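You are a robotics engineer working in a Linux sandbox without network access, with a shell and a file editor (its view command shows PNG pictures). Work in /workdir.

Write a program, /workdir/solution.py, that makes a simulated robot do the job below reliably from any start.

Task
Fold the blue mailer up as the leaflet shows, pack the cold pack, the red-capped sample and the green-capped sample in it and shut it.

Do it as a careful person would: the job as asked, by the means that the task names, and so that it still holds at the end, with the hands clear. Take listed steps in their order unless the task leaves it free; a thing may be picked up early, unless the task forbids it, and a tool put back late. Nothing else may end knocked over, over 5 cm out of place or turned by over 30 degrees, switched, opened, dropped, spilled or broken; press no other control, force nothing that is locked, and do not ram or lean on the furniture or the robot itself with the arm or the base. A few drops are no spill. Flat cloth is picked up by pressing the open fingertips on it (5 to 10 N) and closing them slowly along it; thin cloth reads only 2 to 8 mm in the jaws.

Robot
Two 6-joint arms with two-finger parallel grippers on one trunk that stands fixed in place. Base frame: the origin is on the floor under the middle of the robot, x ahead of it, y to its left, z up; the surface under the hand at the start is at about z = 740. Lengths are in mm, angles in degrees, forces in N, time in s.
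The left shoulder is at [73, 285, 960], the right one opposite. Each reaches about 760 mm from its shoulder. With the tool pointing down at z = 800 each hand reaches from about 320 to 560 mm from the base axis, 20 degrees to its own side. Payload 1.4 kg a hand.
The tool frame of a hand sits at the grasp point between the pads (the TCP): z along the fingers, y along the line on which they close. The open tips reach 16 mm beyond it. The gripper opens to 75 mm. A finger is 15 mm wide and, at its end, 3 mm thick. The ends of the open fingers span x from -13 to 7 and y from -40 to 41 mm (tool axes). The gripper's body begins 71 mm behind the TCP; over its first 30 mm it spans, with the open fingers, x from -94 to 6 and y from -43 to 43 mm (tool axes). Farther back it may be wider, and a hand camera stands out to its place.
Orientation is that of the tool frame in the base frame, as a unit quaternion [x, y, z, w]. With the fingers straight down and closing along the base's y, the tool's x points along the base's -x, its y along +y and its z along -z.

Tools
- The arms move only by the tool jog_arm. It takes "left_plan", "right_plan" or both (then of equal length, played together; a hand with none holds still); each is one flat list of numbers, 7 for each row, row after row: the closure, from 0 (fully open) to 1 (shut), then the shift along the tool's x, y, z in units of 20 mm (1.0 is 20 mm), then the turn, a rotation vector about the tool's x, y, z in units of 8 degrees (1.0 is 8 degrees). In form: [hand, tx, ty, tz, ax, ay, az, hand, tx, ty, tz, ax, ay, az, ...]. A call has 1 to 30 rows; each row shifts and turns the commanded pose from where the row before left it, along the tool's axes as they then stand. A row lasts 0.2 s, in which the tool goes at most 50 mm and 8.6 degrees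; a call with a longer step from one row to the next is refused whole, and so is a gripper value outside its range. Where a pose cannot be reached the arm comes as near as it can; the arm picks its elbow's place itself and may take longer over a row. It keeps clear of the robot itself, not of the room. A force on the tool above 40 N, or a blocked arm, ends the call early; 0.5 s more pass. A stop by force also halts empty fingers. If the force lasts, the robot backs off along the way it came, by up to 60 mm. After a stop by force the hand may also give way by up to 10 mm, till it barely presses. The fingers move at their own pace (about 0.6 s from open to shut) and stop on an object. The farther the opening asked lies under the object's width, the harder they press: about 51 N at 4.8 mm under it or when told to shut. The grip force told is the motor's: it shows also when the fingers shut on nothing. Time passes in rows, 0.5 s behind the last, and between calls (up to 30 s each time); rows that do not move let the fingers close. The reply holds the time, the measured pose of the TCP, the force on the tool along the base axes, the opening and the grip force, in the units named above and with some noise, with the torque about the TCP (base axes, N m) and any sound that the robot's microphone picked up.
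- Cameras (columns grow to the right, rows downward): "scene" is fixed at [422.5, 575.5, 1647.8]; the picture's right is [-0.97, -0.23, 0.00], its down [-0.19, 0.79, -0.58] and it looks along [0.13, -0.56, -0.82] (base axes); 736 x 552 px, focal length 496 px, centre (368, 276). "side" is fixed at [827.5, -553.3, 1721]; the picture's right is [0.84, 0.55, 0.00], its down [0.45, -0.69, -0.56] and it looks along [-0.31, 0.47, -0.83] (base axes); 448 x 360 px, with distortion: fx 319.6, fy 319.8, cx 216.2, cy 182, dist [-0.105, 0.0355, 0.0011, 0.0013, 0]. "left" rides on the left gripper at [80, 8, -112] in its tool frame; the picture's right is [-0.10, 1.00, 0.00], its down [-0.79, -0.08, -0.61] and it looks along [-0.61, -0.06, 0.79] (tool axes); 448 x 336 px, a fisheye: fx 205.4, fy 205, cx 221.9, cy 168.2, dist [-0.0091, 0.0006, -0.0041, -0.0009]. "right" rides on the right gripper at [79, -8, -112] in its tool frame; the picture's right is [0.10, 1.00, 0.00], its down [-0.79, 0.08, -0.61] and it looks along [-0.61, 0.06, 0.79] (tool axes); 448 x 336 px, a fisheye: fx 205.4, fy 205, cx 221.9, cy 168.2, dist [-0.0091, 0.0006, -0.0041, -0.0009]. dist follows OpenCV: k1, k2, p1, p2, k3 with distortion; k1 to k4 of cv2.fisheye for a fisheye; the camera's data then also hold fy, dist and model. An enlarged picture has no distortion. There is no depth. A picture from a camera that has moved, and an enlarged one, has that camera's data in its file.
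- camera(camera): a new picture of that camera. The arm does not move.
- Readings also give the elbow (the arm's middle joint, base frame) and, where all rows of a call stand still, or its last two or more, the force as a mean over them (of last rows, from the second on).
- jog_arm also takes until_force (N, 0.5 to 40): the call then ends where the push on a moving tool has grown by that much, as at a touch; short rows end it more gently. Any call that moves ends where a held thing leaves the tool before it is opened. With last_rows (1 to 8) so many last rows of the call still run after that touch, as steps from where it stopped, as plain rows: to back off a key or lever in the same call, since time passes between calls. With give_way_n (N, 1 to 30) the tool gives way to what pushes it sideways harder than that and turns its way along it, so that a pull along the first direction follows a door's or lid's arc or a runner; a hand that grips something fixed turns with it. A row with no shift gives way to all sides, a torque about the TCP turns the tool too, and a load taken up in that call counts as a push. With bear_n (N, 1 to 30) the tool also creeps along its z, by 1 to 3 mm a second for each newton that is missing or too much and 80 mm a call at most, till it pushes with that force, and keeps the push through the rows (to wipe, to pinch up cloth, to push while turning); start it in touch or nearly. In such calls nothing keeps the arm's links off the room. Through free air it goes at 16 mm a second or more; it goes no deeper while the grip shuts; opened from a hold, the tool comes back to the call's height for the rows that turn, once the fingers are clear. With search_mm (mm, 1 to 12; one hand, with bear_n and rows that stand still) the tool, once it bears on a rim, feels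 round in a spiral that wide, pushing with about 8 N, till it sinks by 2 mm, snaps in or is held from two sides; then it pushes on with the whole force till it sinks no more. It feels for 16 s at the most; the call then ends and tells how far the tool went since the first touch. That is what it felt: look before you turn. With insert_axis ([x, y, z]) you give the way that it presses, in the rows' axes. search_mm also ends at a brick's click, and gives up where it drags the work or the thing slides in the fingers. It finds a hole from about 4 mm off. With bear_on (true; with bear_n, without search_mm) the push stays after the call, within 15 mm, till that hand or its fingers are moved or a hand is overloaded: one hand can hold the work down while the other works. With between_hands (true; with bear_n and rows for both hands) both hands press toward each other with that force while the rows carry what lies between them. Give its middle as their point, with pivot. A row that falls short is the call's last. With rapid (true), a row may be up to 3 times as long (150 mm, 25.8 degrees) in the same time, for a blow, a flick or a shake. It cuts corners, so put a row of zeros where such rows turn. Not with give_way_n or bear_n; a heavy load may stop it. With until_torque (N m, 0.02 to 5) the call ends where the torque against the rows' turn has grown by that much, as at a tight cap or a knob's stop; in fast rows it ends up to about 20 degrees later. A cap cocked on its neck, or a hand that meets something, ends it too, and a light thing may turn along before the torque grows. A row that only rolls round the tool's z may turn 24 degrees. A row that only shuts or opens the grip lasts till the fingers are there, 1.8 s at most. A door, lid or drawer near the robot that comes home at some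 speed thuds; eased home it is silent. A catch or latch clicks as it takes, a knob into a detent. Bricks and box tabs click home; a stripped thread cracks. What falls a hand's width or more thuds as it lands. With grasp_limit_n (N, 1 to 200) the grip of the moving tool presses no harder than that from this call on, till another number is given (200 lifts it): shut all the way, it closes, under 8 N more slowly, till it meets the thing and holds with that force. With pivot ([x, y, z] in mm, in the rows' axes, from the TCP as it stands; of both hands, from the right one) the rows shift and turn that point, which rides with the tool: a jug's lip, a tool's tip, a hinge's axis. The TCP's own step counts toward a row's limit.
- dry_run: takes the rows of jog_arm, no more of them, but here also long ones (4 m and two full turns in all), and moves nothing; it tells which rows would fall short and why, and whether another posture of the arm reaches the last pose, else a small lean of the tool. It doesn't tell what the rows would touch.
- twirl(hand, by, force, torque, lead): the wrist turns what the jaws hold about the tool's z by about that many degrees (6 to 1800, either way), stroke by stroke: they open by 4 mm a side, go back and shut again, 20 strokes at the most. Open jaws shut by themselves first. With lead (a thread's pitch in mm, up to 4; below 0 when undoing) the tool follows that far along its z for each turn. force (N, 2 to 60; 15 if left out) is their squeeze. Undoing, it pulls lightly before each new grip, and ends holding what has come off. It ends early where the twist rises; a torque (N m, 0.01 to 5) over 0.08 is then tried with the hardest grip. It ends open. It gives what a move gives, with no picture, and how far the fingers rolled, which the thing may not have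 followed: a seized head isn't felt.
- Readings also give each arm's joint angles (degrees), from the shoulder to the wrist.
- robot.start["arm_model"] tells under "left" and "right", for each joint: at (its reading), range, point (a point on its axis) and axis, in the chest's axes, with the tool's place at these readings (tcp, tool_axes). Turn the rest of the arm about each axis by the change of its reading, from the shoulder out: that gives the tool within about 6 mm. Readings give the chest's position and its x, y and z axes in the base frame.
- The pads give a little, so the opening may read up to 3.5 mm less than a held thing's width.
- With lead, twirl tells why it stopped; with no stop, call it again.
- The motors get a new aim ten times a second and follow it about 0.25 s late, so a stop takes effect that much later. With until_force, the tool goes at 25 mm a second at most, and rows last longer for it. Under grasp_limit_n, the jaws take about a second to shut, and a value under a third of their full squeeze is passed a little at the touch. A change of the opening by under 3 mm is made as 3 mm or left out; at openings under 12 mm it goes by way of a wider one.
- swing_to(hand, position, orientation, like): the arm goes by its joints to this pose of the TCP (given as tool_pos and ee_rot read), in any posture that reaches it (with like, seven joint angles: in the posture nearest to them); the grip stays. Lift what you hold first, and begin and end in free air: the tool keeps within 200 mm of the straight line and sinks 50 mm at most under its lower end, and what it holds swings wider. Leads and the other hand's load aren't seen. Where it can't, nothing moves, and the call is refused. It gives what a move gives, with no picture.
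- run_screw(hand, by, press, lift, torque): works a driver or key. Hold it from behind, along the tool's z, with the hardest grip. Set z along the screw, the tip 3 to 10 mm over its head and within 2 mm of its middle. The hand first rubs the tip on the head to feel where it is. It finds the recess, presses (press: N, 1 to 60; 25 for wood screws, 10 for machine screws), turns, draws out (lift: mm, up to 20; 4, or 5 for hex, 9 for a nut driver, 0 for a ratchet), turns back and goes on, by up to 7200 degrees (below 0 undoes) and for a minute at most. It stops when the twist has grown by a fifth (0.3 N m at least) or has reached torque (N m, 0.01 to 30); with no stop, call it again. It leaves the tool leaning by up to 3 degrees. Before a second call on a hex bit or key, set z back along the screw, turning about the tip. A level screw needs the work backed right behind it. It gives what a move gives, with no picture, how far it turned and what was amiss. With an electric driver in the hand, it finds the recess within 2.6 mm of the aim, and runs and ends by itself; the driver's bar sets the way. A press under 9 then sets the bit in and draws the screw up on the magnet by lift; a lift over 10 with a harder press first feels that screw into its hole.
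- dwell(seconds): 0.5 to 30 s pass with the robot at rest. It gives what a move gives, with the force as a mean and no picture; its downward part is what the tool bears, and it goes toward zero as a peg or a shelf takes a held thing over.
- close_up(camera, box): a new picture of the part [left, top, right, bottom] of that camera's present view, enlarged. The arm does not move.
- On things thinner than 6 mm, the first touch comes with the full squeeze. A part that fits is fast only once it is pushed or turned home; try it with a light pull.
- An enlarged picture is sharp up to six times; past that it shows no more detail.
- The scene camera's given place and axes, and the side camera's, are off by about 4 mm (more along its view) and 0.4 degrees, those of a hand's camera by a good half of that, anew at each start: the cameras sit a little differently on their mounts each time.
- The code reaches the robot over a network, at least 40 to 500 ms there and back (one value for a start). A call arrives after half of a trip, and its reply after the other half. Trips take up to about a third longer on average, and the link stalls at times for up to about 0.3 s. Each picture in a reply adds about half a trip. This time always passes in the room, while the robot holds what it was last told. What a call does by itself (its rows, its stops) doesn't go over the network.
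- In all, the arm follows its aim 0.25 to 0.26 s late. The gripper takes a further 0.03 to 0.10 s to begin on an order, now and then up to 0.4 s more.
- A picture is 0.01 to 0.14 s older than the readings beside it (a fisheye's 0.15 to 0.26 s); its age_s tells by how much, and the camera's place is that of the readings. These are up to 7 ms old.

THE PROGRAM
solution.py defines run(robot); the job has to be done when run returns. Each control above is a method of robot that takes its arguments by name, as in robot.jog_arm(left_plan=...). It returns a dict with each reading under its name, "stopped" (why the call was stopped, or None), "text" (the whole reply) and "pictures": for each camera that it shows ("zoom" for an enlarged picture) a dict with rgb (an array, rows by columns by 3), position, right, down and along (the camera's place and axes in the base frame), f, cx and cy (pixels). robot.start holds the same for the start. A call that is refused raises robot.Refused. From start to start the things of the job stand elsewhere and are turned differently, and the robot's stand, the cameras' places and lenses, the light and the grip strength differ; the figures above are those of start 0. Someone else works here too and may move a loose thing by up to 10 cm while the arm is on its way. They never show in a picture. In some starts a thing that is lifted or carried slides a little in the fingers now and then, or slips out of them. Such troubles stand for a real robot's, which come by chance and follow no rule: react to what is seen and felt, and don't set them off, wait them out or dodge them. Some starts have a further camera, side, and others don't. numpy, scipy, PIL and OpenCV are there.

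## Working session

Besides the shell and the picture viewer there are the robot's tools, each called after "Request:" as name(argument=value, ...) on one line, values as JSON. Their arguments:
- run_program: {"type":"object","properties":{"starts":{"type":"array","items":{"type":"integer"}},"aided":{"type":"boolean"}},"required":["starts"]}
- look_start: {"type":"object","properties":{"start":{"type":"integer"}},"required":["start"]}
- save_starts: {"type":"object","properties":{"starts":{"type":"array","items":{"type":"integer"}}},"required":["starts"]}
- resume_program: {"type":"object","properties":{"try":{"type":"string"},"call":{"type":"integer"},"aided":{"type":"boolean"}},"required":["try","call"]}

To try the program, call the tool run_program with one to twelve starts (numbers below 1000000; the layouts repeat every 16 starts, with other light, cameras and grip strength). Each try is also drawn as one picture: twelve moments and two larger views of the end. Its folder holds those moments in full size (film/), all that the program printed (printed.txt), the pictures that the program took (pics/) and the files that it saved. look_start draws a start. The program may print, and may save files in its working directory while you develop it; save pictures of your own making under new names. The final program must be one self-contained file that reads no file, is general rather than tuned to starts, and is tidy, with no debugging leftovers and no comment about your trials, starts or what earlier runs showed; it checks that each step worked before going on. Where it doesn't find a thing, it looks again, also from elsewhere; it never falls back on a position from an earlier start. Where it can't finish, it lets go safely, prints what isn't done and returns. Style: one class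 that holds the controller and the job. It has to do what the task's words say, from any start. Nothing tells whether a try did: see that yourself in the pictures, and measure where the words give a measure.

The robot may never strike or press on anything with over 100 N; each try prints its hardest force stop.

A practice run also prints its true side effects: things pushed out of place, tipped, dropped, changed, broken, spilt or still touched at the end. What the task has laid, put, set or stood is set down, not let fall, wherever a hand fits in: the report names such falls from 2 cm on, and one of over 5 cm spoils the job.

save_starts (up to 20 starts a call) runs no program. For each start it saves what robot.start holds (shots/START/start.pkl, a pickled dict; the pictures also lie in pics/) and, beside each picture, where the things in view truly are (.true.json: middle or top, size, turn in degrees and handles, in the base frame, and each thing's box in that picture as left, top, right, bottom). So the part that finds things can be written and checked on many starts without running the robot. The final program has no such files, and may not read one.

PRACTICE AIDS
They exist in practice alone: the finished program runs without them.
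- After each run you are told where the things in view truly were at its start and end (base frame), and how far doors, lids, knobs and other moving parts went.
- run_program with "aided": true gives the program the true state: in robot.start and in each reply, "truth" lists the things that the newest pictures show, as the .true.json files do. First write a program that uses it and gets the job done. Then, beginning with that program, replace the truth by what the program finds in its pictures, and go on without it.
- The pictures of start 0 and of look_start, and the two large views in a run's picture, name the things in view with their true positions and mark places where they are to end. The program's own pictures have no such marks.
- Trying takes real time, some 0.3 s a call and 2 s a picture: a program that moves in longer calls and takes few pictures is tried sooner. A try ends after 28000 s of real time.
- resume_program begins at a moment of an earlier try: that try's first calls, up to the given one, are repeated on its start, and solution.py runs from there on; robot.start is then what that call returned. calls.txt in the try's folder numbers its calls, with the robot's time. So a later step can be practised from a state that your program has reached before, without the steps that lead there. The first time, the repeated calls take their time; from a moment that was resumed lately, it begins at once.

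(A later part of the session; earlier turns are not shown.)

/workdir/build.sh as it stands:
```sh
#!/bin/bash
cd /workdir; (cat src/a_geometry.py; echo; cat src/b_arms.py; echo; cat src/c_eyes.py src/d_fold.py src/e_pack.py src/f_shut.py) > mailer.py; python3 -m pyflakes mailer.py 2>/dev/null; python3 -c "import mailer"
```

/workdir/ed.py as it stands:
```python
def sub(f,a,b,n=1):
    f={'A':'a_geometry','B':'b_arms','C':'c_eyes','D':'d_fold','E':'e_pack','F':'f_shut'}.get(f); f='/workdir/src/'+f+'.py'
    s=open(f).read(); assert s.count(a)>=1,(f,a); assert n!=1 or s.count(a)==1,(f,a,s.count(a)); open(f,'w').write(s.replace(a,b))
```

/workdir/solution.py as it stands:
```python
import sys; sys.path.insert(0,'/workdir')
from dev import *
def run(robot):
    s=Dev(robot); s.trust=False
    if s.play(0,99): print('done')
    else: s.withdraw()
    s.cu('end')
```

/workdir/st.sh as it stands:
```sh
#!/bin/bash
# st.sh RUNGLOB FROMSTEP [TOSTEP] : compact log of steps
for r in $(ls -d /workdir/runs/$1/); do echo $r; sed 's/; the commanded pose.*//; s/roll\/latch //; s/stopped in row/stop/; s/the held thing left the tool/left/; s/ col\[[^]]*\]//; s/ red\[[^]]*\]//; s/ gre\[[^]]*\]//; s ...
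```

```bash
cd /workdir; for r in 094_start7 094_start9 097_start19; do ./st.sh $r 6 6 | grep -v "travel\|LOOK" | sed 's/; the commanded.*//' | awk '/roll_sides\/roll|wait|>>|rt=|lt=/' | cut -c1-150; done
```

```text
592 roll_sides/roll r[9 -94 97] e[-1 6 2] g60 F[-0 2 -1] l[35 94 49] e[-4 2 -5] g2 F[-0 -1 -5] ro=90 rt=9 ri=30 box[421 72 741 -1 0]
598 roll_sides/roll r[9 -78 23] e[-1 2 3] g42 F[-0 2 -1] l[35 94 49] e[-4 2 -6] g2 F[0 -2 -5] rfe=90 rt=12 ri=135 box[420 75 741 -2 0]
600 roll_sides/roll r[13 -78 20] e[3 2 10] g41 ri=137
602 >> stop 2 (right hand): left
603 l[35 96 49] e[-4 4 -5] g2 F[0 -2 -5] r[15 -86 19] e[5 1 9] g25 rt=33 ri=131
604 r[15 -91 19] e[5 2 9] g14 rt=49 ri=125
605 >> stop 1 (right hand): left
608 l[35 96 50] e[-4 3 -5] g2 F[0 -2 -5] r[11 -95 13] e[1 -2 -1] g13 F[0 0 -20] N[2 2 20] rt=54 ri=121
609 r[11 -98 13] e[1 -3 -1] g9 F[0 0 -20] N[3 4 21] rt=60
614 wait 3 [2.2 11.8] rt=63 ri=114
615 r[9 -97 9] e[-1 -4 -5] g12 F[0 0 -26] N[2 2 26] rt=70 ri=108
616 r[9 -99 10] e[-1 -4 -4] g9 F[0 0 -26] N[1 3 24] rt=74 ri=106
617 >> heard: click, click
617 r[10 -99 9] e[-0 -4 -5] g12 F[0 0 -26] N[-1 1 23] rt=82 ri=98
621 wait 3 [2.2 11.8] rt=84 ri=96
622 r[7 -99 3] e[-3 -5 -11] g12 F[0 0 -31] N[3 3 26] rt=88 ri=92
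623 r[8 -101 5] e[-2 -6 -9] g9 F[0 0 -31] N[4 4 28] rt=90 ri=90
628 wait 3 [2.2 11.8]
647 roll_sides/roll l[4 97 93] e[-6 -3 -2] g61 F[-0 -2 -1] r[13 -86 16] e[1 6 2] g9 F[0 1 0] lfe=90 lo=90 lt=15 li=34 box[416 81 744 -1 1]
652 roll_sides/roll l[9 82 21] e[-1 2 0] g41 F[-0 -2 -1] r[13 -91 15] e[1 2 1] g9 F[0 2 0] lt=100 li=50 box[417 75 742 -1 0]
654 roll_sides/roll l[12 84 14] e[2 4 4] g38 li=57
655 >> stop 2 (left hand): left
657 l[16 90 16] e[6 3 6] g26 r[13 -92 15] e[1 1 1] g9 F[0 2 0] lt=84 li=82
658 l[16 92 17] e[6 -1 7] g16 lt=74 li=99
661 l[12 96 15] e[2 1 1] g10 F[0 0 -20] N[2 -0 23] lt=69 li=109
666 wait 3 [12.9 8.9]
673 wait 3 [13.3 8.9]
680 wait 3 [13.3 8.9]
690 l[17 98 16] e[7 4 2] g9 F[0 0 -20] N[0 0 19] lt=74 li=106 rt=89 ri=92
691 >> heard: click, click
691 l[17 98 15] e[7 4 1] g12 F[0 0 -20] N[2 -0 17] lt=86 li=93
695 wait 3 [11.8 8.9] lt=88 li=92
696 l[13 99 12] e[3 5 -2] g12 F[0 0 -26] N[2 -1 25] lt=91 li=90
702 wait 3 [11.8 8.9]
708 wait 3 [11.8 8.9]
632 roll_sides/roll r[7 -95 96] e[-3 5 1] g60 F[-0 2 -1] l[35 94 53] e[-0 -0 -2] g2 F[0 -1 -5] ro=90 rt=10 ri=29
638 roll_sides/roll r[10 -78 22] e[-0 1 2] g41 F[0 2 -1] l[35 94 53] e[-0 -0 -2] g2 F[0 -2 -5] rt=14 ri=135
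640 roll_sides/roll r[13 -81 20] e[3 -1 10] g40 rt=16
641 >> stop 2 (right hand): left
643 l[36 94 54] e[1 0 -1] g2 F[0 -2 -5] r[14 -86 20] e[4 1 10] g25 rt=34 ri=130
644 r[14 -91 19] e[4 2 9] g14 rt=49 ri=125
646 >> stop 2 (right hand): left
648 l[36 95 53] e[1 1 -1] g2 F[0 -2 -5] r[12 -94 16] e[2 -0 2] g13 F[0 0 -20] N[2 0 22] rt=59 ri=117
650 r[12 -96 15] e[2 -1 1] g9 F[0 0 -20] N[1 0 20] rt=64
655 wait 3 [2.2 11.8] rt=68 ri=109
662 wait 3 [2.2 12.8]
665 r[8 -100 8] e[-2 -5 -6] g9 F[0 0 -31] N[1 2 28] rt=71
670 wait 3 [2.2 11.8]
673 r[14 -93 17] e[4 1 3] g12 rt=66 ri=112
674 r[13 -86 18] e[3 1 8] g26 rt=59 ri=106
676 r[13 -91 17] e[3 2 7] g14 rt=65 ri=110
678 r[10 -94 13] e[-0 -1 -1] g13 F[0 0 -20] N[0 -1 23] rt=70
680 r[10 -96 13] e[-0 -1 -1] g9 F[0 0 -20] N[1 0 21] rt=72 ri=109
681 >> heard: click, click
681 r[11 -95 14] e[1 -0 -0] g12 F[0 0 -20] N[-0 1 20] rt=80 ri=99
685 wait 3 [2.2 11.8]
686 r[6 -97 8] e[-4 -3 -6] g12 F[0 0 -26] N[2 -0 25] rt=88 ri=92
688 r[8 -98 10] e[-2 -3 -4] g9 F[0 0 -26] N[0 1 25] rt=90 ri=91
693 wait 3 [2.2 11.8]
700 wait 3 [2.2 11.8]
721 roll_sides/roll l[5 100 91] e[-5 -1 -4] g60 F[0 -2 -1] r[8 -86 16] e[-0 7 2] g9 F[-0 1 0] lfe=90 lbe=90 lo=90 lt=15 li=33 box[419 59 743 -2 1]
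726 roll_sides/roll l[9 81 21] e[-1 2 0] g41 F[0 -2 -1] r[9 -90 16] e[1 2 2] g9 F[-0 2 0] lt=100 li=50 box[421 53 742 -2 0]
728 roll_sides/roll l[11 83 14] e[1 3 4] g39 li=56
730 >> stop 2 (left hand): left
731 >> stop 1 (left hand): left
732 l[15 89 16] e[5 2 6] g26 r[10 -92 16] e[2 1 2] g9 F[-0 2 0] lt=81 li=88 box[422 51 741 -3 0]
734 l[15 91 16] e[5 -2 6] g16 lt=72 li=101
738 l[9 95 11] e[-1 1 -3] g10 F[0 0 -20] N[2 -1 21] lt=69 li=110
743 wait 3 [12.8 9.0]
751 wait 3 [12.8 9.0]
755 >> heard: click, click
755 l[4 98 4] e[-6 4 -10] g12 F[0 0 -31] N[4 -1 25] lt=91 li=89 box[421 53 742 -3 0]
759 wait 3 [12.2 9.0]
579 roll_sides/roll l[7 96 97] e[-3 -4 1] g60 F[0 -2 -1] r[32 -93 50] e[-4 -2 -4] g2 F[-0 1 -5] lo=89 lt=9 li=34
586 roll_sides/roll l[8 80 22] e[-2 0 2] g41 F[0 -2 -1] r[33 -93 50] e[-4 -2 -4] g2 F[-0 2 -5] lt=13 li=136 box[412 -67 741 2 0]
587 roll_sides/roll l[10 82 19] e[0 1 9] g38 lt=17 li=134
589 >> stop 2 (left hand): left
590 l[12 87 19] e[2 0 9] g25 r[33 -94 51] e[-3 -3 -4] g2 F[-0 2 -5] lo=90 lt=35 li=129
591 >> stop 1 (left hand): left
592 l[13 93 18] e[3 -0 8] g12 r[33 -94 50] e[-3 -4 -4] g2 F[-0 2 -5] lt=54 li=122
595 l[11 95 15] e[1 1 1] g12 F[0 0 -20] N[1 -0 22] lt=61 li=115
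596 l[11 96 15] e[1 1 1] g8 F[0 0 -20] N[-0 -1 20] lt=65
600 wait 3 [11.5 1.9] lt=68 li=109
608 wait 3 [11.7 1.9]
610 l[6 101 7] e[-4 6 -7] g9 F[0 0 -31] N[0 -2 28] lt=71
615 wait 3 [11.8 1.9]
618 l[13 95 17] e[3 0 3] g12 lt=65 li=112
619 l[14 87 18] e[4 0 8] g26 lt=57 li=107
620 l[14 93 18] e[4 -0 8] g13 lt=66 li=111
622 l[12 95 14] e[2 1 0] g13 F[0 0 -20] N[0 -0 21] lt=70 li=108
623 l[12 96 14] e[2 1 0] g8 F[0 0 -20] N[-1 -1 20] lt=74 li=106
624 l[12 96 14] e[2 1 -0] g12 F[0 0 -20] N[1 -2 19] lt=78 li=101
628 >> heard: click, click
628 wait 3 [11.5 1.9] lt=80 li=99
629 l[10 99 10] e[-0 5 -4] g12 F[0 0 -26] N[-0 -0 26] lt=83 li=97
632 l[9 99 10] e[-1 4 -4] g12 F[0 0 -26] N[-1 -0 24] lt=86 li=94
635 wait 3 [11.5 1.9] lt=89 li=91
642 wait 3 [11.8 1.9]
661 roll_sides/roll r[4 -97 93] e[-6 3 -2] g60 F[0 2 -1] l[12 86 16] e[1 -8 2] g9 F[-0 -1 0] rfe=90 rbe=90 ro=90 rt=16 ri=32 box[409 -77 744 1 1]
666 roll_sides/roll r[9 -81 21] e[-1 -2 1] g42 F[-0 2 -1] l[11 90 15] e[0 -4 1] g9 F[-0 -2 0] rt=100 ri=49 box[409 -71 742 1 0]
668 roll_sides/roll r[12 -83 15] e[2 -3 5] g38 ri=56
669 >> stop 2 (right hand): left
670 l[12 92 15] e[1 -2 1] g9 F[-0 -2 0] r[14 -89 16] e[4 -1 6] g26 rt=86 ri=79
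672 >> stop 1 (right hand): left
673 l[12 93 15] e[1 -1 1] g9 F[-0 -2 0] r[15 -93 17] e[5 0 7] g13 rt=69 ri=107 box[411 -68 742 2 0]
677 r[10 -95 14] e[0 -0 -0] g9 F[0 0 -20] N[1 0 20] li=91 rt=74
678 >> heard: click, click
678 r[11 -94 12] e[1 0 -2] g12 F[0 0 -20] N[2 1 18] rt=89 ri=90
682 wait 3 [8.7 11.7]
684 r[8 -97 10] e[-2 -2 -4] g9 F[0 0 -26] N[1 -1 24] rt=91
689 wait 3 [8.7 11.8]
696 wait 3 [8.7 11.8]
```

```bash
cd /workdir; cat > p1.py <<'X'
from ed import sub
sub('D','"an inner wall does not click into its slots")','"an inner wall does not click into its slots", 6)')
X
python3 p1.py; ./build.sh; cp mailer.py solution.py; cp mailer.py v1_mailer.py
```

```text
(no output)
```

Request:
run_program(starts=[101,110,114,117])

```text
start 101: the program ran to its end; ended at 1166 s after 485 calls; force stops 0; side effects: none; picture: runs/098_start101/film.png
truly, at the start (base frame, mm): blue mailer middle [388.0, -52.0, 741.0], turned -95.0 degrees; cold pack middle [427.0, 362.0, 748.0], turned -68.0 degrees; blue mailer inside top [392.0, -52.0, 743.0], turned -95.0 degrees; red-capped sample middle [342.0, -449.0, 748.0], turned -66.0 degrees; green-capped sample middle [481.0, -410.0, 748.0], turned -57.0 degrees; blue mailer left front ear middle [303.0, 79.0, 741.0], turned to -0.0 degrees (shut 90.0, open 0.0); blue mailer front wall middle [291.0, -43.0, 741.0], turned to 0.0 degrees (shut 90.0, open 0.0); blue mailer right inner wall middle [368.0, -265.0, 741.0], turned to 0.0 degrees (shut 90.0, open 0.0); blue mailer right wall top middle [372.0, -226.0, 741.0], turned to 0.0 degrees (shut 90.0, open 0.0); blue mailer left outer wall middle [401.0, 82.0, 741.0], turned to 0.0 degrees (shut 90.0, open 0.0); blue mailer right front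 ear middle [280.0, -165.0, 741.0], turned to -0.0 degrees (shut 90.0, open 0.0); blue mailer right outer wall middle [375.0, -186.0, 741.0], turned to 0.0 degrees (shut 90.0, open 0.0); blue mailer left wall top middle [404.0, 122.0, 741.0], turned to 0.0 degrees (shut 90.0, open 0.0); blue mailer left inner wall middle [408.0, 161.0, 741.0], turned to 0.0 degrees (shut 90.0, open 0.0); blue mailer right back ear middle [473.0, -183.0, 741.0], turned to 0.0 degrees (shut 90.0, open 0.0); blue mailer left back ear middle [496.0, 61.0, 741.0], turned to 0.0 degrees (shut 90.0, open 0.0)
truly, at the end (base frame, mm): blue mailer middle [452.0, -15.0, 741.0], turned -86.0 degrees; cold pack middle [450.0, 41.0, 751.0], turned 3.0 degrees; blue mailer inside top [456.0, -14.0, 743.0], turned -86.0 degrees; red-capped sample middle [458.0, -71.0, 751.0], turned 6.0 degrees; green-capped sample middle [450.0, -16.0, 751.0], turned 4.0 degrees; blue mailer left wall top middle [445.0, 80.0, 815.0], turned to 88.3 degrees (shut 90.0, open 0.0); blue mailer right wall top middle [459.0, -110.0, 814.0], turned to 90.8 degrees (shut 90.0, open 0.0); blue mailer left outer wall middle [445.0, 84.0, 778.0], turned to 89.7 degrees (shut 90.0, open 0.0); blue mailer right outer wall middle [459.0, -113.0, 778.0], turned to 89.6 degrees (shut 90.0, open 0.0); blue mailer left inner wall middle [446.0, 77.0, 779.0], turned to 91.8 degrees (shut 90.0, open 0.0); blue mailer left back ear middle [479.0, 83.0, 776.0], turned to 89.6 degrees (shut 90.0, open 0.0); blue mailer left lid wing middle [447.0, 73.0, 785.0], turned to 88.5 degrees (shut 90.0, open 0.0); blue mailer left front ear middle [411.0, 78.0, 777.0], turned to 89.6 degrees (shut 90.0, open 0.0); blue mailer right front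 ear middle [425.0, -112.0, 777.0], turned to 89.5 degrees (shut 90.0, open 0.0); blue mailer right inner wall middle [458.0, -106.0, 778.0], turned to 88.7 degrees (shut 90.0, open 0.0); blue mailer right lid wing middle [460.0, -102.0, 785.0], turned to 89.2 degrees (shut 90.0, open 0.0)
truly, parts that move: blue mailer left front ear turns from 90 (shut) to 0 (open) degrees: -0 at the start, -18.2 to 157.8 on the way, 89.6 at the end; blue mailer front wall turns from 90 (shut) to 0 (open) degrees: 0 at the start, 0 to 143.2 on the way, 89.4 at the end; blue mailer right inner wall turns from 90 (shut) to 0 (open) degrees: 0 at the start, -1.9 to 106.8 on the way, 88.7 at the end; blue mailer right wall top turns from 90 (shut) to 0 (open) degrees: 0 at the start, -1.6 to 98.4 on the way, 90.8 at the end; blue mailer left outer wall turns from 90 (shut) to 0 (open) degrees: 0 at the start, 0 to 90.4 on the way, 89.7 at the end; blue mailer right front ear turns from 90 (shut) to 0 (open) degrees: -0 at the start, -21.4 to 158.7 on the way, 89.5 at the end; blue mailer right outer wall turns from 90 (shut) to 0 (open) degrees: 0 at the start, 0 to 90.3 on the way, 89.6 at the end; blue mailer left wall top turns from 90 (shut) to 0 (open) degrees: 0 at the start, -0.5 to 90 on the way, 88.3 at the end
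The mailer is folded, packed and shut.

start 110: the program ran to its end; ended at 1043 s after 468 calls; force stops 0; side effects: none; picture: runs/098_start110/film.png
truly, at the start (base frame, mm): blue mailer middle [399.0, 61.0, 741.0], turned -90.0 degrees; cold pack middle [414.0, 467.0, 748.0], turned -167.0 degrees; blue mailer inside top [403.0, 61.0, 743.0], turned -90.0 degrees; red-capped sample middle [379.0, -332.0, 748.0], turned 162.0 degrees; green-capped sample middle [510.0, -280.0, 748.0], turned 34.0 degrees; blue mailer left front ear middle [302.0, 184.0, 741.0], turned to -0.0 degrees (shut 90.0, open 0.0); blue mailer front wall middle [301.0, 61.0, 741.0], turned to 0.0 degrees (shut 90.0, open 0.0); blue mailer right front ear middle [302.0, -62.0, 741.0], turned to -0.0 degrees (shut 90.0, open 0.0); blue mailer right inner wall middle [399.0, -153.0, 741.0], turned to 0.0 degrees (shut 90.0, open 0.0); blue mailer right wall top middle [399.0, -114.0, 741.0], turned to 0.0 degrees (shut 90.0, open 0.0); blue mailer left outer wall middle [399.0, 196.0, 741.0], turned to 0.0 degrees (shut 90.0, open 0.0); blue mailer right outer wall middle [399.0, -74.0, 741.0], turned to 0.0 degrees (shut 90.0, open 0.0); blue mailer left wall top middle [399.0, 236.0, 741.0], turned to 0.0 degrees (shut 90.0, open 0.0); blue mailer left inner wall middle [399.0, 275.0, 741.0], turned to 0.0 degrees (shut 90.0, open 0.0); blue mailer left back ear middle [496.0, 184.0, 741.0], turned to 0.0 degrees (shut 90.0, open 0.0); blue mailer back wall middle [497.0, 61.0, 741.0], turned to -0.0 degrees (shut 90.0, open 0.0)
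truly, at the end (base frame, mm): blue mailer middle [469.0, -22.0, 741.0], turned -87.0 degrees; cold pack middle [468.0, 35.0, 751.0], turned -179.0 degrees; blue mailer inside top [473.0, -21.0, 743.0], turned -87.0 degrees; red-capped sample middle [473.0, -78.0, 751.0], turned -177.0 degrees; green-capped sample middle [465.0, -23.0, 751.0], turned 3.0 degrees; blue mailer left wall top middle [465.0, 74.0, 814.0], turned to 93.2 degrees (shut 90.0, open 0.0); blue mailer right wall top middle [473.0, -117.0, 815.0], turned to 86.6 degrees (shut 90.0, open 0.0); blue mailer left outer wall middle [465.0, 77.0, 778.0], turned to 89.6 degrees (shut 90.0, open 0.0); blue mailer right outer wall middle [473.0, -120.0, 778.0], turned to 89.6 degrees (shut 90.0, open 0.0); blue mailer left back ear middle [498.0, 75.0, 776.0], turned to 89.6 degrees (shut 90.0, open 0.0); blue mailer right front ear middle [439.0, -118.0, 777.0], turned to 89.6 degrees (shut 90.0, open 0.0); blue mailer left inner wall middle [465.0, 70.0, 778.0], turned to 86.3 degrees (shut 90.0, open 0.0); blue mailer left lid wing middle [467.0, 66.0, 785.0], turned to 89.1 degrees (shut 90.0, open 0.0); blue mailer left front ear middle [431.0, 72.0, 777.0], turned to 89.6 degrees (shut 90.0, open 0.0); blue mailer right inner wall middle [473.0, -113.0, 779.0], turned to 93.0 degrees (shut 90.0, open 0.0); blue mailer right lid wing middle [475.0, -109.0, 785.0], turned to 89.0 degrees (shut 90.0, open 0.0)
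truly, parts that move: blue mailer left front ear turns from 90 (shut) to 0 (open) degrees: -0 at the start, -23.8 to 157.7 on the way, 89.6 at the end; blue mailer front wall turns from 90 (shut) to 0 (open) degrees: 0 at the start, 0 to 144.2 on the way, 89.4 at the end; blue mailer right front ear turns from 90 (shut) to 0 (open) degrees: -0 at the start, -20.9 to 159.3 on the way, 89.6 at the end; blue mailer right inner wall turns from 90 (shut) to 0 (open) degrees: 0 at the start, -1.1 to 133.7 on the way, 93 at the end; blue mailer right wall top turns from 90 (shut) to 0 (open) degrees: 0 at the start, 0 to 90.3 on the way, 86.6 at the end; blue mailer left outer wall turns from 90 (shut) to 0 (open) degrees: 0 at the start, 0 to 90.3 on the way, 89.6 at the end; blue mailer right outer wall turns from 90 (shut) to 0 (open) degrees: 0 at the start, 0 to 90.4 on the way, 89.6 at the end; blue mailer left wall top turns from 90 (shut) to 0 (open) degrees: 0 at the start, -0.3 to 99 on the way, 93.2 at the end
The mailer is folded, packed and shut.

start 114: the program ran to its end; ended at 984 s after 481 calls; force stops 0; side effects: none; picture: runs/098_start114/film.png
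truly, at the start (base frame, mm): blue mailer middle [335.0, -49.0, 741.0], turned -90.0 degrees; cold pack middle [362.0, 420.0, 748.0], turned 158.0 degrees; blue mailer inside top [339.0, -49.0, 743.0], turned -90.0 degrees; red-capped sample middle [276.0, -379.0, 748.0], turned 153.0 degrees; green-capped sample middle [388.0, -424.0, 748.0], turned -179.0 degrees; blue mailer left front ear middle [239.0, 74.0, 741.0], turned to -0.0 degrees (shut 90.0, open 0.0); blue mailer left outer wall middle [336.0, 86.0, 741.0], turned to 0.0 degrees (shut 90.0, open 0.0); blue mailer left wall top middle [336.0, 126.0, 741.0], turned to 0.0 degrees (shut 90.0, open 0.0); blue mailer front wall middle [237.0, -48.0, 741.0], turned to 0.0 degrees (shut 90.0, open 0.0); blue mailer right inner wall middle [333.0, -263.0, 741.0], turned to 0.0 degrees (shut 90.0, open 0.0); blue mailer left inner wall middle [337.0, 165.0, 741.0], turned to 0.0 degrees (shut 90.0, open 0.0); blue mailer right wall top middle [334.0, -224.0, 741.0], turned to 0.0 degrees (shut 90.0, open 0.0); blue mailer right outer wall middle [334.0, -184.0, 741.0], turned to 0.0 degrees (shut 90.0, open 0.0); blue mailer right front ear middle [237.0, -171.0, 741.0], turned to -0.0 degrees (shut 90.0, open 0.0); blue mailer left back ear middle [433.0, 73.0, 741.0], turned to 0.0 degrees (shut 90.0, open 0.0); blue mailer right back ear middle [431.0, -172.0, 741.0], turned to 0.0 degrees (shut 90.0, open 0.0)
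truly, at the end (base frame, mm): blue mailer middle [458.0, -25.0, 741.0], turned -91.0 degrees; cold pack middle [465.0, 30.0, 751.0], turned 177.0 degrees; blue mailer inside top [462.0, -26.0, 743.0], turned -91.0 degrees; red-capped sample middle [458.0, -80.0, 751.0], turned -180.0 degrees; green-capped sample middle [453.0, -26.0, 751.0], turned 178.0 degrees; blue mailer right wall top middle [456.0, -121.0, 814.0], turned to 91.2 degrees (shut 90.0, open 0.0); blue mailer left wall top middle [459.0, 70.0, 815.0], turned to 89.2 degrees (shut 90.0, open 0.0); blue mailer right outer wall middle [456.0, -124.0, 778.0], turned to 89.6 degrees (shut 90.0, open 0.0); blue mailer left outer wall middle [459.0, 73.0, 778.0], turned to 89.7 degrees (shut 90.0, open 0.0); blue mailer left front ear middle [425.0, 70.0, 777.0], turned to 89.6 degrees (shut 90.0, open 0.0); blue mailer right inner wall middle [456.0, -117.0, 778.0], turned to 88.3 degrees (shut 90.0, open 0.0); blue mailer right lid wing middle [458.0, -113.0, 785.0], turned to 89.1 degrees (shut 90.0, open 0.0); blue mailer right back ear middle [489.0, -121.0, 776.0], turned to 89.6 degrees (shut 90.0, open 0.0); blue mailer left inner wall middle [459.0, 66.0, 779.0], turned to 91.0 degrees (shut 90.0, open 0.0); blue mailer left lid wing middle [461.0, 62.0, 785.0], turned to 88.4 degrees (shut 90.0, open 0.0); blue mailer left back ear middle [493.0, 69.0, 776.0], turned to 89.6 degrees (shut 90.0, open 0.0)
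truly, parts that move: blue mailer left front ear turns from 90 (shut) to 0 (open) degrees: -0 at the start, -23.6 to 156.8 on the way, 89.6 at the end; blue mailer left outer wall turns from 90 (shut) to 0 (open) degrees: 0 at the start, 0 to 90.4 on the way, 89.7 at the end; blue mailer left wall top turns from 90 (shut) to 0 (open) degrees: 0 at the start, 0 to 91.3 on the way, 89.2 at the end; blue mailer front wall turns from 90 (shut) to 0 (open) degrees: 0 at the start, 0 to 145.3 on the way, 89.4 at the end; blue mailer right inner wall turns from 90 (shut) to 0 (open) degrees: 0 at the start, -2.4 to 106.9 on the way, 88.3 at the end; blue mailer left inner wall turns from 90 (shut) to 0 (open) degrees: 0 at the start, -1.1 to 132.6 on the way, 91 at the end; blue mailer right wall top turns from 90 (shut) to 0 (open) degrees: 0 at the start, -0.3 to 99.6 on the way, 91.2 at the end; blue mailer right outer wall turns from 90 (shut) to 0 (open) degrees: 0 at the start, 0 to 90.3 on the way, 89.6 at the end
The mailer is folded, packed and shut.

start 117: the program ran to its end; ended at 867 s after 379 calls; force stops 0; side effects: none; picture: runs/098_start117/film.png
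truly, at the start (base frame, mm): blue mailer middle [388.0, -52.0, 741.0], turned -95.0 degrees; cold pack middle [427.0, 362.0, 748.0], turned -68.0 degrees; blue mailer inside top [392.0, -52.0, 743.0], turned -95.0 degrees; red-capped sample middle [342.0, -449.0, 748.0], turned -66.0 degrees; green-capped sample middle [481.0, -410.0, 748.0], turned -57.0 degrees; blue mailer right inner wall middle [368.0, -265.0, 741.0], turned to 0.0 degrees (shut 90.0, open 0.0); blue mailer right wall top middle [372.0, -226.0, 741.0], turned to 0.0 degrees (shut 90.0, open 0.0); blue mailer right front ear middle [280.0, -165.0, 741.0], turned to -0.0 degrees (shut 90.0, open 0.0); blue mailer right outer wall middle [375.0, -186.0, 741.0], turned to 0.0 degrees (shut 90.0, open 0.0); blue mailer right back ear middle [473.0, -183.0, 741.0], turned to 0.0 degrees (shut 90.0, open 0.0); blue mailer front wall middle [291.0, -43.0, 741.0], turned to 0.0 degrees (shut 90.0, open 0.0); blue mailer back wall middle [486.0, -61.0, 741.0], turned to -0.0 degrees (shut 90.0, open 0.0); blue mailer left inner wall middle [408.0, 161.0, 741.0], turned to 0.0 degrees (shut 90.0, open 0.0); blue mailer right lid wing middle [571.0, -184.0, 741.0], turned to 0.0 degrees (shut 90.0, open 0.0); blue mailer left wall top middle [404.0, 122.0, 741.0], turned to 0.0 degrees (shut 90.0, open 0.0); blue mailer left front ear middle [303.0, 79.0, 741.0], turned to -0.0 degrees (shut 90.0, open 0.0)
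truly, at the end (base frame, mm): blue mailer middle [416.0, -64.0, 741.0], turned -87.0 degrees; cold pack middle [427.0, 362.0, 748.0], turned -68.0 degrees; blue mailer inside top [420.0, -64.0, 743.0], turned -87.0 degrees; red-capped sample middle [342.0, -449.0, 748.0], turned -66.0 degrees; green-capped sample middle [481.0, -410.0, 748.0], turned -57.0 degrees; blue mailer left lid wing middle [473.0, 53.0, 875.0], turned to 0.8 degrees (shut 90.0, open 0.0); blue mailer right lid wing middle [485.0, -175.0, 875.0], turned to 0.1 degrees (shut 90.0, open 0.0); blue mailer right wall top middle [421.0, -159.0, 814.0], turned to 91.3 degrees (shut 90.0, open 0.0); blue mailer left wall top middle [411.0, 31.0, 815.0], turned to 88.7 degrees (shut 90.0, open 0.0); blue mailer right outer wall middle [421.0, -163.0, 778.0], turned to 89.6 degrees (shut 90.0, open 0.0); blue mailer left outer wall middle [411.0, 34.0, 778.0], turned to 89.6 degrees (shut 90.0, open 0.0); blue mailer right front ear middle [386.0, -161.0, 777.0], turned to 89.5 degrees (shut 90.0, open 0.0); blue mailer right inner wall middle [420.0, -156.0, 778.0], turned to 88.1 degrees (shut 90.0, open 0.0); blue mailer left back ear middle [445.0, 32.0, 777.0], turned to 89.5 degrees (shut 90.0, open 0.0); blue mailer right back ear middle [455.0, -158.0, 777.0], turned to 89.5 degrees (shut 90.0, open 0.0); blue mailer left inner wall middle [411.0, 27.0, 779.0], turned to 90.7 degrees (shut 90.0, open 0.0)
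truly, parts that move: blue mailer right inner wall turns from 90 (shut) to 0 (open) degrees: 0 at the start, -3.2 to 106.1 on the way, 88.1 at the end; blue mailer right wall top turns from 90 (shut) to 0 (open) degrees: 0 at the start, 0 to 98.3 on the way, 91.3 at the end; blue mailer right front ear turns from 90 (shut) to 0 (open) degrees: -0 at the start, -24.4 to 157.8 on the way, 89.5 at the end; blue mailer right outer wall turns from 90 (shut) to 0 (open) degrees: 0 at the start, 0 to 90.3 on the way, 89.6 at the end; blue mailer right back ear turns from 90 (shut) to 0 (open) degrees: 0 at the start, 0 to 161.4 on the way, 89.5 at the end; blue mailer front wall turns from 90 (shut) to 0 (open) degrees: 0 at the start, 0 to 144.4 on the way, 89.2 at the end; blue mailer back wall turns from 90 (shut) to 0 (open) degrees: -0 at the start, -0.1 to 89.2 on the way, 89.2 at the end; blue mailer left inner wall turns from 90 (shut) to 0 (open) degrees: 0 at the start, -1 to 134.3 on the way, 90.7 at the end
Stopped because the cold pack does not get into the box. Not done: pack the three things, fold the wings, crease the lid, fold the tuck flap, shut the lid
```

```bash
cd /workdir; ls runs | tail -5; ls runs/098_start117 runs/098_start117/pics | head -150; cat runs/098_start117/printed.txt; cat src/e_pack.py
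```

```text
097_start26
098_start101
098_start110
098_start114
098_start117
runs/098_start117:
calls.txt
film
film.png
pics
printed.txt
solution.py

runs/098_start117/pics:
000_left.json
000_left.png
000_right.json
000_right.png
000_scene.json
000_scene.png
000_side.json
000_side.png
001_left.json
001_left.png
002_right.json
002_right.png
007_left.json
007_left.png
010_left.json
010_left.png
012_left.json
012_left.png
015_left.json
015_left.png
019_left.json
019_left.png
021_left.json
021_left.png
024_left.json
024_left.png
026_left.json
026_left.png
029_left.json
029_left.png
031_left.json
031_left.png
034_left.json
034_left.png
037_left.json
037_left.png
041_right.json
041_right.png
043_right.json
043_right.png
046_right.json
046_right.png
049_right.json
049_right.png
053_right.json
053_right.png
055_right.json
055_right.png
058_right.json
058_right.png
060_right.json
060_right.png
063_right.json
063_right.png
065_right.json
065_right.png
068_right.json
068_right.png
071_right.json
071_right.png
075_left.json
075_left.png
077_right.json
077_right.png
079_right.json
079_right.png
080_left.json
080_left.png
082_right.json
082_right.png
085_left.json
085_left.png
087_right.json
087_right.png
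095_left.json
095_left.png
096_right.json
096_right.png
100_left.json
100_left.png
101_right.json
101_right.png
109_left.json
109_left.png
110_right.json
110_right.png
113_left.json
113_left.png
114_right.json
114_right.png
134_left.json
134_left.png
135_right.json
135_right.png
143_left.json
143_left.png
144_right.json
144_right.png
147_left.json
147_left.png
148_right.json
148_right.png
160_left.json
160_left.png
161_right.json
161_right.png
164_left.json
164_left.png
165_right.json
165_right.png
177_left.json
177_left.png
178_right.json
178_right.png
183_left.json
183_left.png
184_right.json
184_right.png
194_left.json
194_left.png
195_right.json
195_right.png
198_left.json
198_left.png
199_right.json
199_right.png
214_left.json
214_left.png
215_right.json
215_right.png
219_left.json
219_left.png
220_right.json
220_right.png
238_left.json
238_left.png
239_right.json
239_right.png
244_left.json
244_left.png
245_right.json
Stopped because the cold pack does not get into the box. Not done: pack the three things, fold the wings, crease the lid, fold the tuck flap, shut the lid

    # Packing

    @staticmethod
    def match(view, name, middle, reach, boxed=False):
        """How well a view shows a thing within a reach of a place, and the thing's middle and yaw there. The view is
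        mapped at three heights, since the thing's outline holds at all of them."""
        steps = np.arange(-reach - 60, reach + 61, 2.)
        grid = np.concatenate(np.stack(np.broadcast_arrays(steps, steps[:, None], vec(5, 11, 17)[:, None, None]), -1)) + middle
        pixels = project(view["lens"], (grid - view["eye"]) @ view["frame"])
        free, light = sample(view["free"], pixels), np.log(sample(view["colour"], pixels) + 5)
        bare = (free > .9) & (sample(view["blue"], pixels) < .1)
        if bare.sum() < 1500:
            return 0, middle, 0
        red, green, blue = (light - np.median(light[bare], 0)).transpose(2, 0, 1)
        card = np.float32((blue - red > .5) & (blue - green > .15) & (red < -.3))
        usable = free * (1 - cv2.morphologyEx(card, cv2.MORPH_OPEN, np.ones((4, 4) if name == PACK else (1, 1))))
        odd = np.min(np.split(np.clip(np.maximum(blue - red, abs(green - red) * 1.3) / .2, boxed, 1) * usable, 3), 0)
        ink = {PACK: blue - (red + green) / 2 - .2, RED: red - green - .08, GREEN: green - np.maximum(red, blue - .2) - .08}[name]
        ink = np.min(np.split(np.clip(ink / .2, 0, 1) * usable, 3)[2 if name == PACK else 1:], 0)

        def placed(yaw):
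            shape, mark = stencils(name, yaw)
            scores = np.sqrt(np.maximum(cv2.matchTemplate(odd, shape, cv2.TM_CCORR), 0)
                             * np.sqrt(np.clip(cv2.matchTemplate(ink, mark, cv2.TM_CCORR) / .55, 0, 1)))
            _, score, _, (column, row) = cv2.minMaxLoc(scores)
            return score, vec(middle[0] + steps[column + 30], middle[1] + steps[row + 30], middle[2]), yaw

        yaw = max(map(placed, range(0, 360, 12)), key=itemgetter(0))[2]
        return max(map(placed, range(yaw - 10, yaw + 11, 2)), key=itemgetter(0))

    def find(self, name):
        """Look for a thing on the table: where it was last seen, else beside the mailer, from several places."""
        hand = CARRIER[name]
        spots = [self.centre + self.axes @ vec(x, y * SIDE[hand], 0) for x, y in ((20, 370), (-20, 230), (150, 330), (40, 480), (-60, 330))]
        for spot in ([self.things[name][0]] if name in self.things else []) + spots:
            viewpoint = self.eased(hand, Aim(spot + (25, 0, 140), DOWN, 75))
            if self.room(hand, viewpoint) > 2:
                self.travel(hand, viewpoint)
                score, *place = self.match(self.view(hand), name, spot, 170)
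                if score > SEEN:
                    self.things[name] = place
                    return
        raise RuntimeError(f"the {name} is not found")

    def survey(self):
        self.until(lambda: self.calibrated, self.calibrate, "the cameras do not agree on the flat mailer")
        for name in SIZES:
            self.find(name)

    def pick(self, name):
        """Take a thing by its long sides, after a last look from just above it. Where the trunk is in the way of the
        carrying posture, the thing is only turned on the spot."""
        hand, width = CARRIER[name], SIZES[name][1]

        def grasp(way, height, gap=0):
            Q = about(Z, way[0])
            return Aim(self.things[name][0] + Q @ GRIP + UP * height, Q @ about(Y, -way[1]) @ DOWN, gap)

        def best_way():
            ways = [(self.things[name][1] + more, pitch) for more in (0, 180) for pitch in (CARRY_PITCH, 0, -12, -24)]
            rooms = [self.room(hand, grasp(way, 0), grasp(way, 50)) for way in ways]
            return max(zip(ways, rooms), key=lambda pair: (pair[1] > 4 and pair[0][1] == CARRY_PITCH, pair[1]))[0]

        self.find(name)
        for _ in range(3):
            heading, pitch = best_way()
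            self.travel(hand, self.eased(hand, grasp((heading, min(pitch, 0)), 50, 75)))
            score, centre, yaw = self.match(self.view(hand), name, self.things[name][0], 110)
            if score < SEEN:
                return
            moved, self.things[name] = norm(centre - self.things[name][0]), (centre, yaw)
            if moved < 12:
                break
        way, gap = best_way(), min(75, width + 20)
        self.travel(hand, grasp(way, 30, gap), 100)
        self.go(hand, 40, grasp(way, 0, gap))
        self.go(hand, 40, grasp(way, 0), grip=20)
        self.wait(.6)
        if abs(self.opening(hand) - width) < 6 and way[1] == CARRY_PITCH:
            self.load = hand, grasp(way, 36), grasp(way, 0)
            return self.go(hand, 80, grasp(way, 36))
        if abs(self.opening(hand) - width) < 6:
            across = max((90, 270), key=lambda heading: self.room(hand, grasp((heading, way[1]), 0), grasp((heading, CARRY_PITCH), 0)))
            self.go(hand, 60, grasp(way, 3), *self.leg(hand, grasp(way, 3), grasp((across, way[1]), 3)), grasp((across, way[1]), 0))
        self.let_go(hand, gap)

    def put(self, name, y, tilt):
        """Carry the held thing low to the box, over its wall and down onto its floor, and let go of it there."""
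        hand, width = CARRIER[name], SIZES[name][1]

        def holding(y, height, lean=0, gap=0):
            Q = about(X, lean)
            return self.at(vec(3, y, 3 + height + width / 2 * abs(Q[2, 1])) + Q @ GRIP, Q @ about(Y, -CARRY_PITCH) @ DOWN, gap)

        beside, over = 165 * SIDE[hand], y * .65
        self.go(hand, 120, *self.leg(hand, self.goal[hand], holding(beside, 36)))
        self.look(free=OTHER[hand])
        for speed, aims in ((120, [holding(beside, 92)]), (120, [holding(over, 92)]), (80, [holding(over, 26)]),
                            (40, [holding(y, 20, tilt), holding(y, 0, tilt)])):
            if abs(self.opening(hand) - width) > 6:
                self.load = None
                return
            self.go(hand, speed, *aims)
        gap = self.opening(hand) + 5
        self.go(hand, 40, holding(y, 0, tilt, gap))
        self.wait(.5)
        self.load = None
        self.go(hand, 60, holding(y - tilt * .3, 20, tilt, gap))
        self.go(hand, 150, holding(over, 50, 0, gap), holding(over, 100, 0, gap))

    def in_box(self, name):
        """Where across the box a thing lies in it; None if neither of two views from above shows it there."""
        hand, side = CARRIER[name], SIDE[CARRIER[name]]
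        for place, rise in (((-15, 100 * side, 120), 70), ((-25, 50 * side, 130), 85)):
            self.travel(hand, self.eased(hand, self.at(place, side_tool(side, rise, 60))))
            score, centre, _ = self.match(self.view(hand), name, self.centre + 3 * UP, 70, True)
            x, y, _ = (centre - self.centre) @ self.axes
            if score > SEEN_IN_BOX and abs(x) < 40 and abs(y) < 70:
                return y

    def pack(self):
        """Lay the three things side by side, the outer ones first."""
        def stow(name):
            self.inspect(OTHER[CARRIER[name]], {})
            self.pick(name)
            if self.load:
                y = {PACK: 54, RED: -57}.get(name) or (self.packed[PACK] - 26 + self.packed[RED] + 23) / 2
                self.put(name, y, {PACK: 12, RED: -12, GREEN: 0}[name])
                self.packed[name] = self.in_box(name)

        for name in SIZES:
            self.until(lambda: self.packed.get(name) is not None, partial(stow, name), f"the {name} does not get into the box", 5)
        self.park(HANDS[0])
        self.inspect(HANDS[1], {"lid": (-9, 0, 9)})
```

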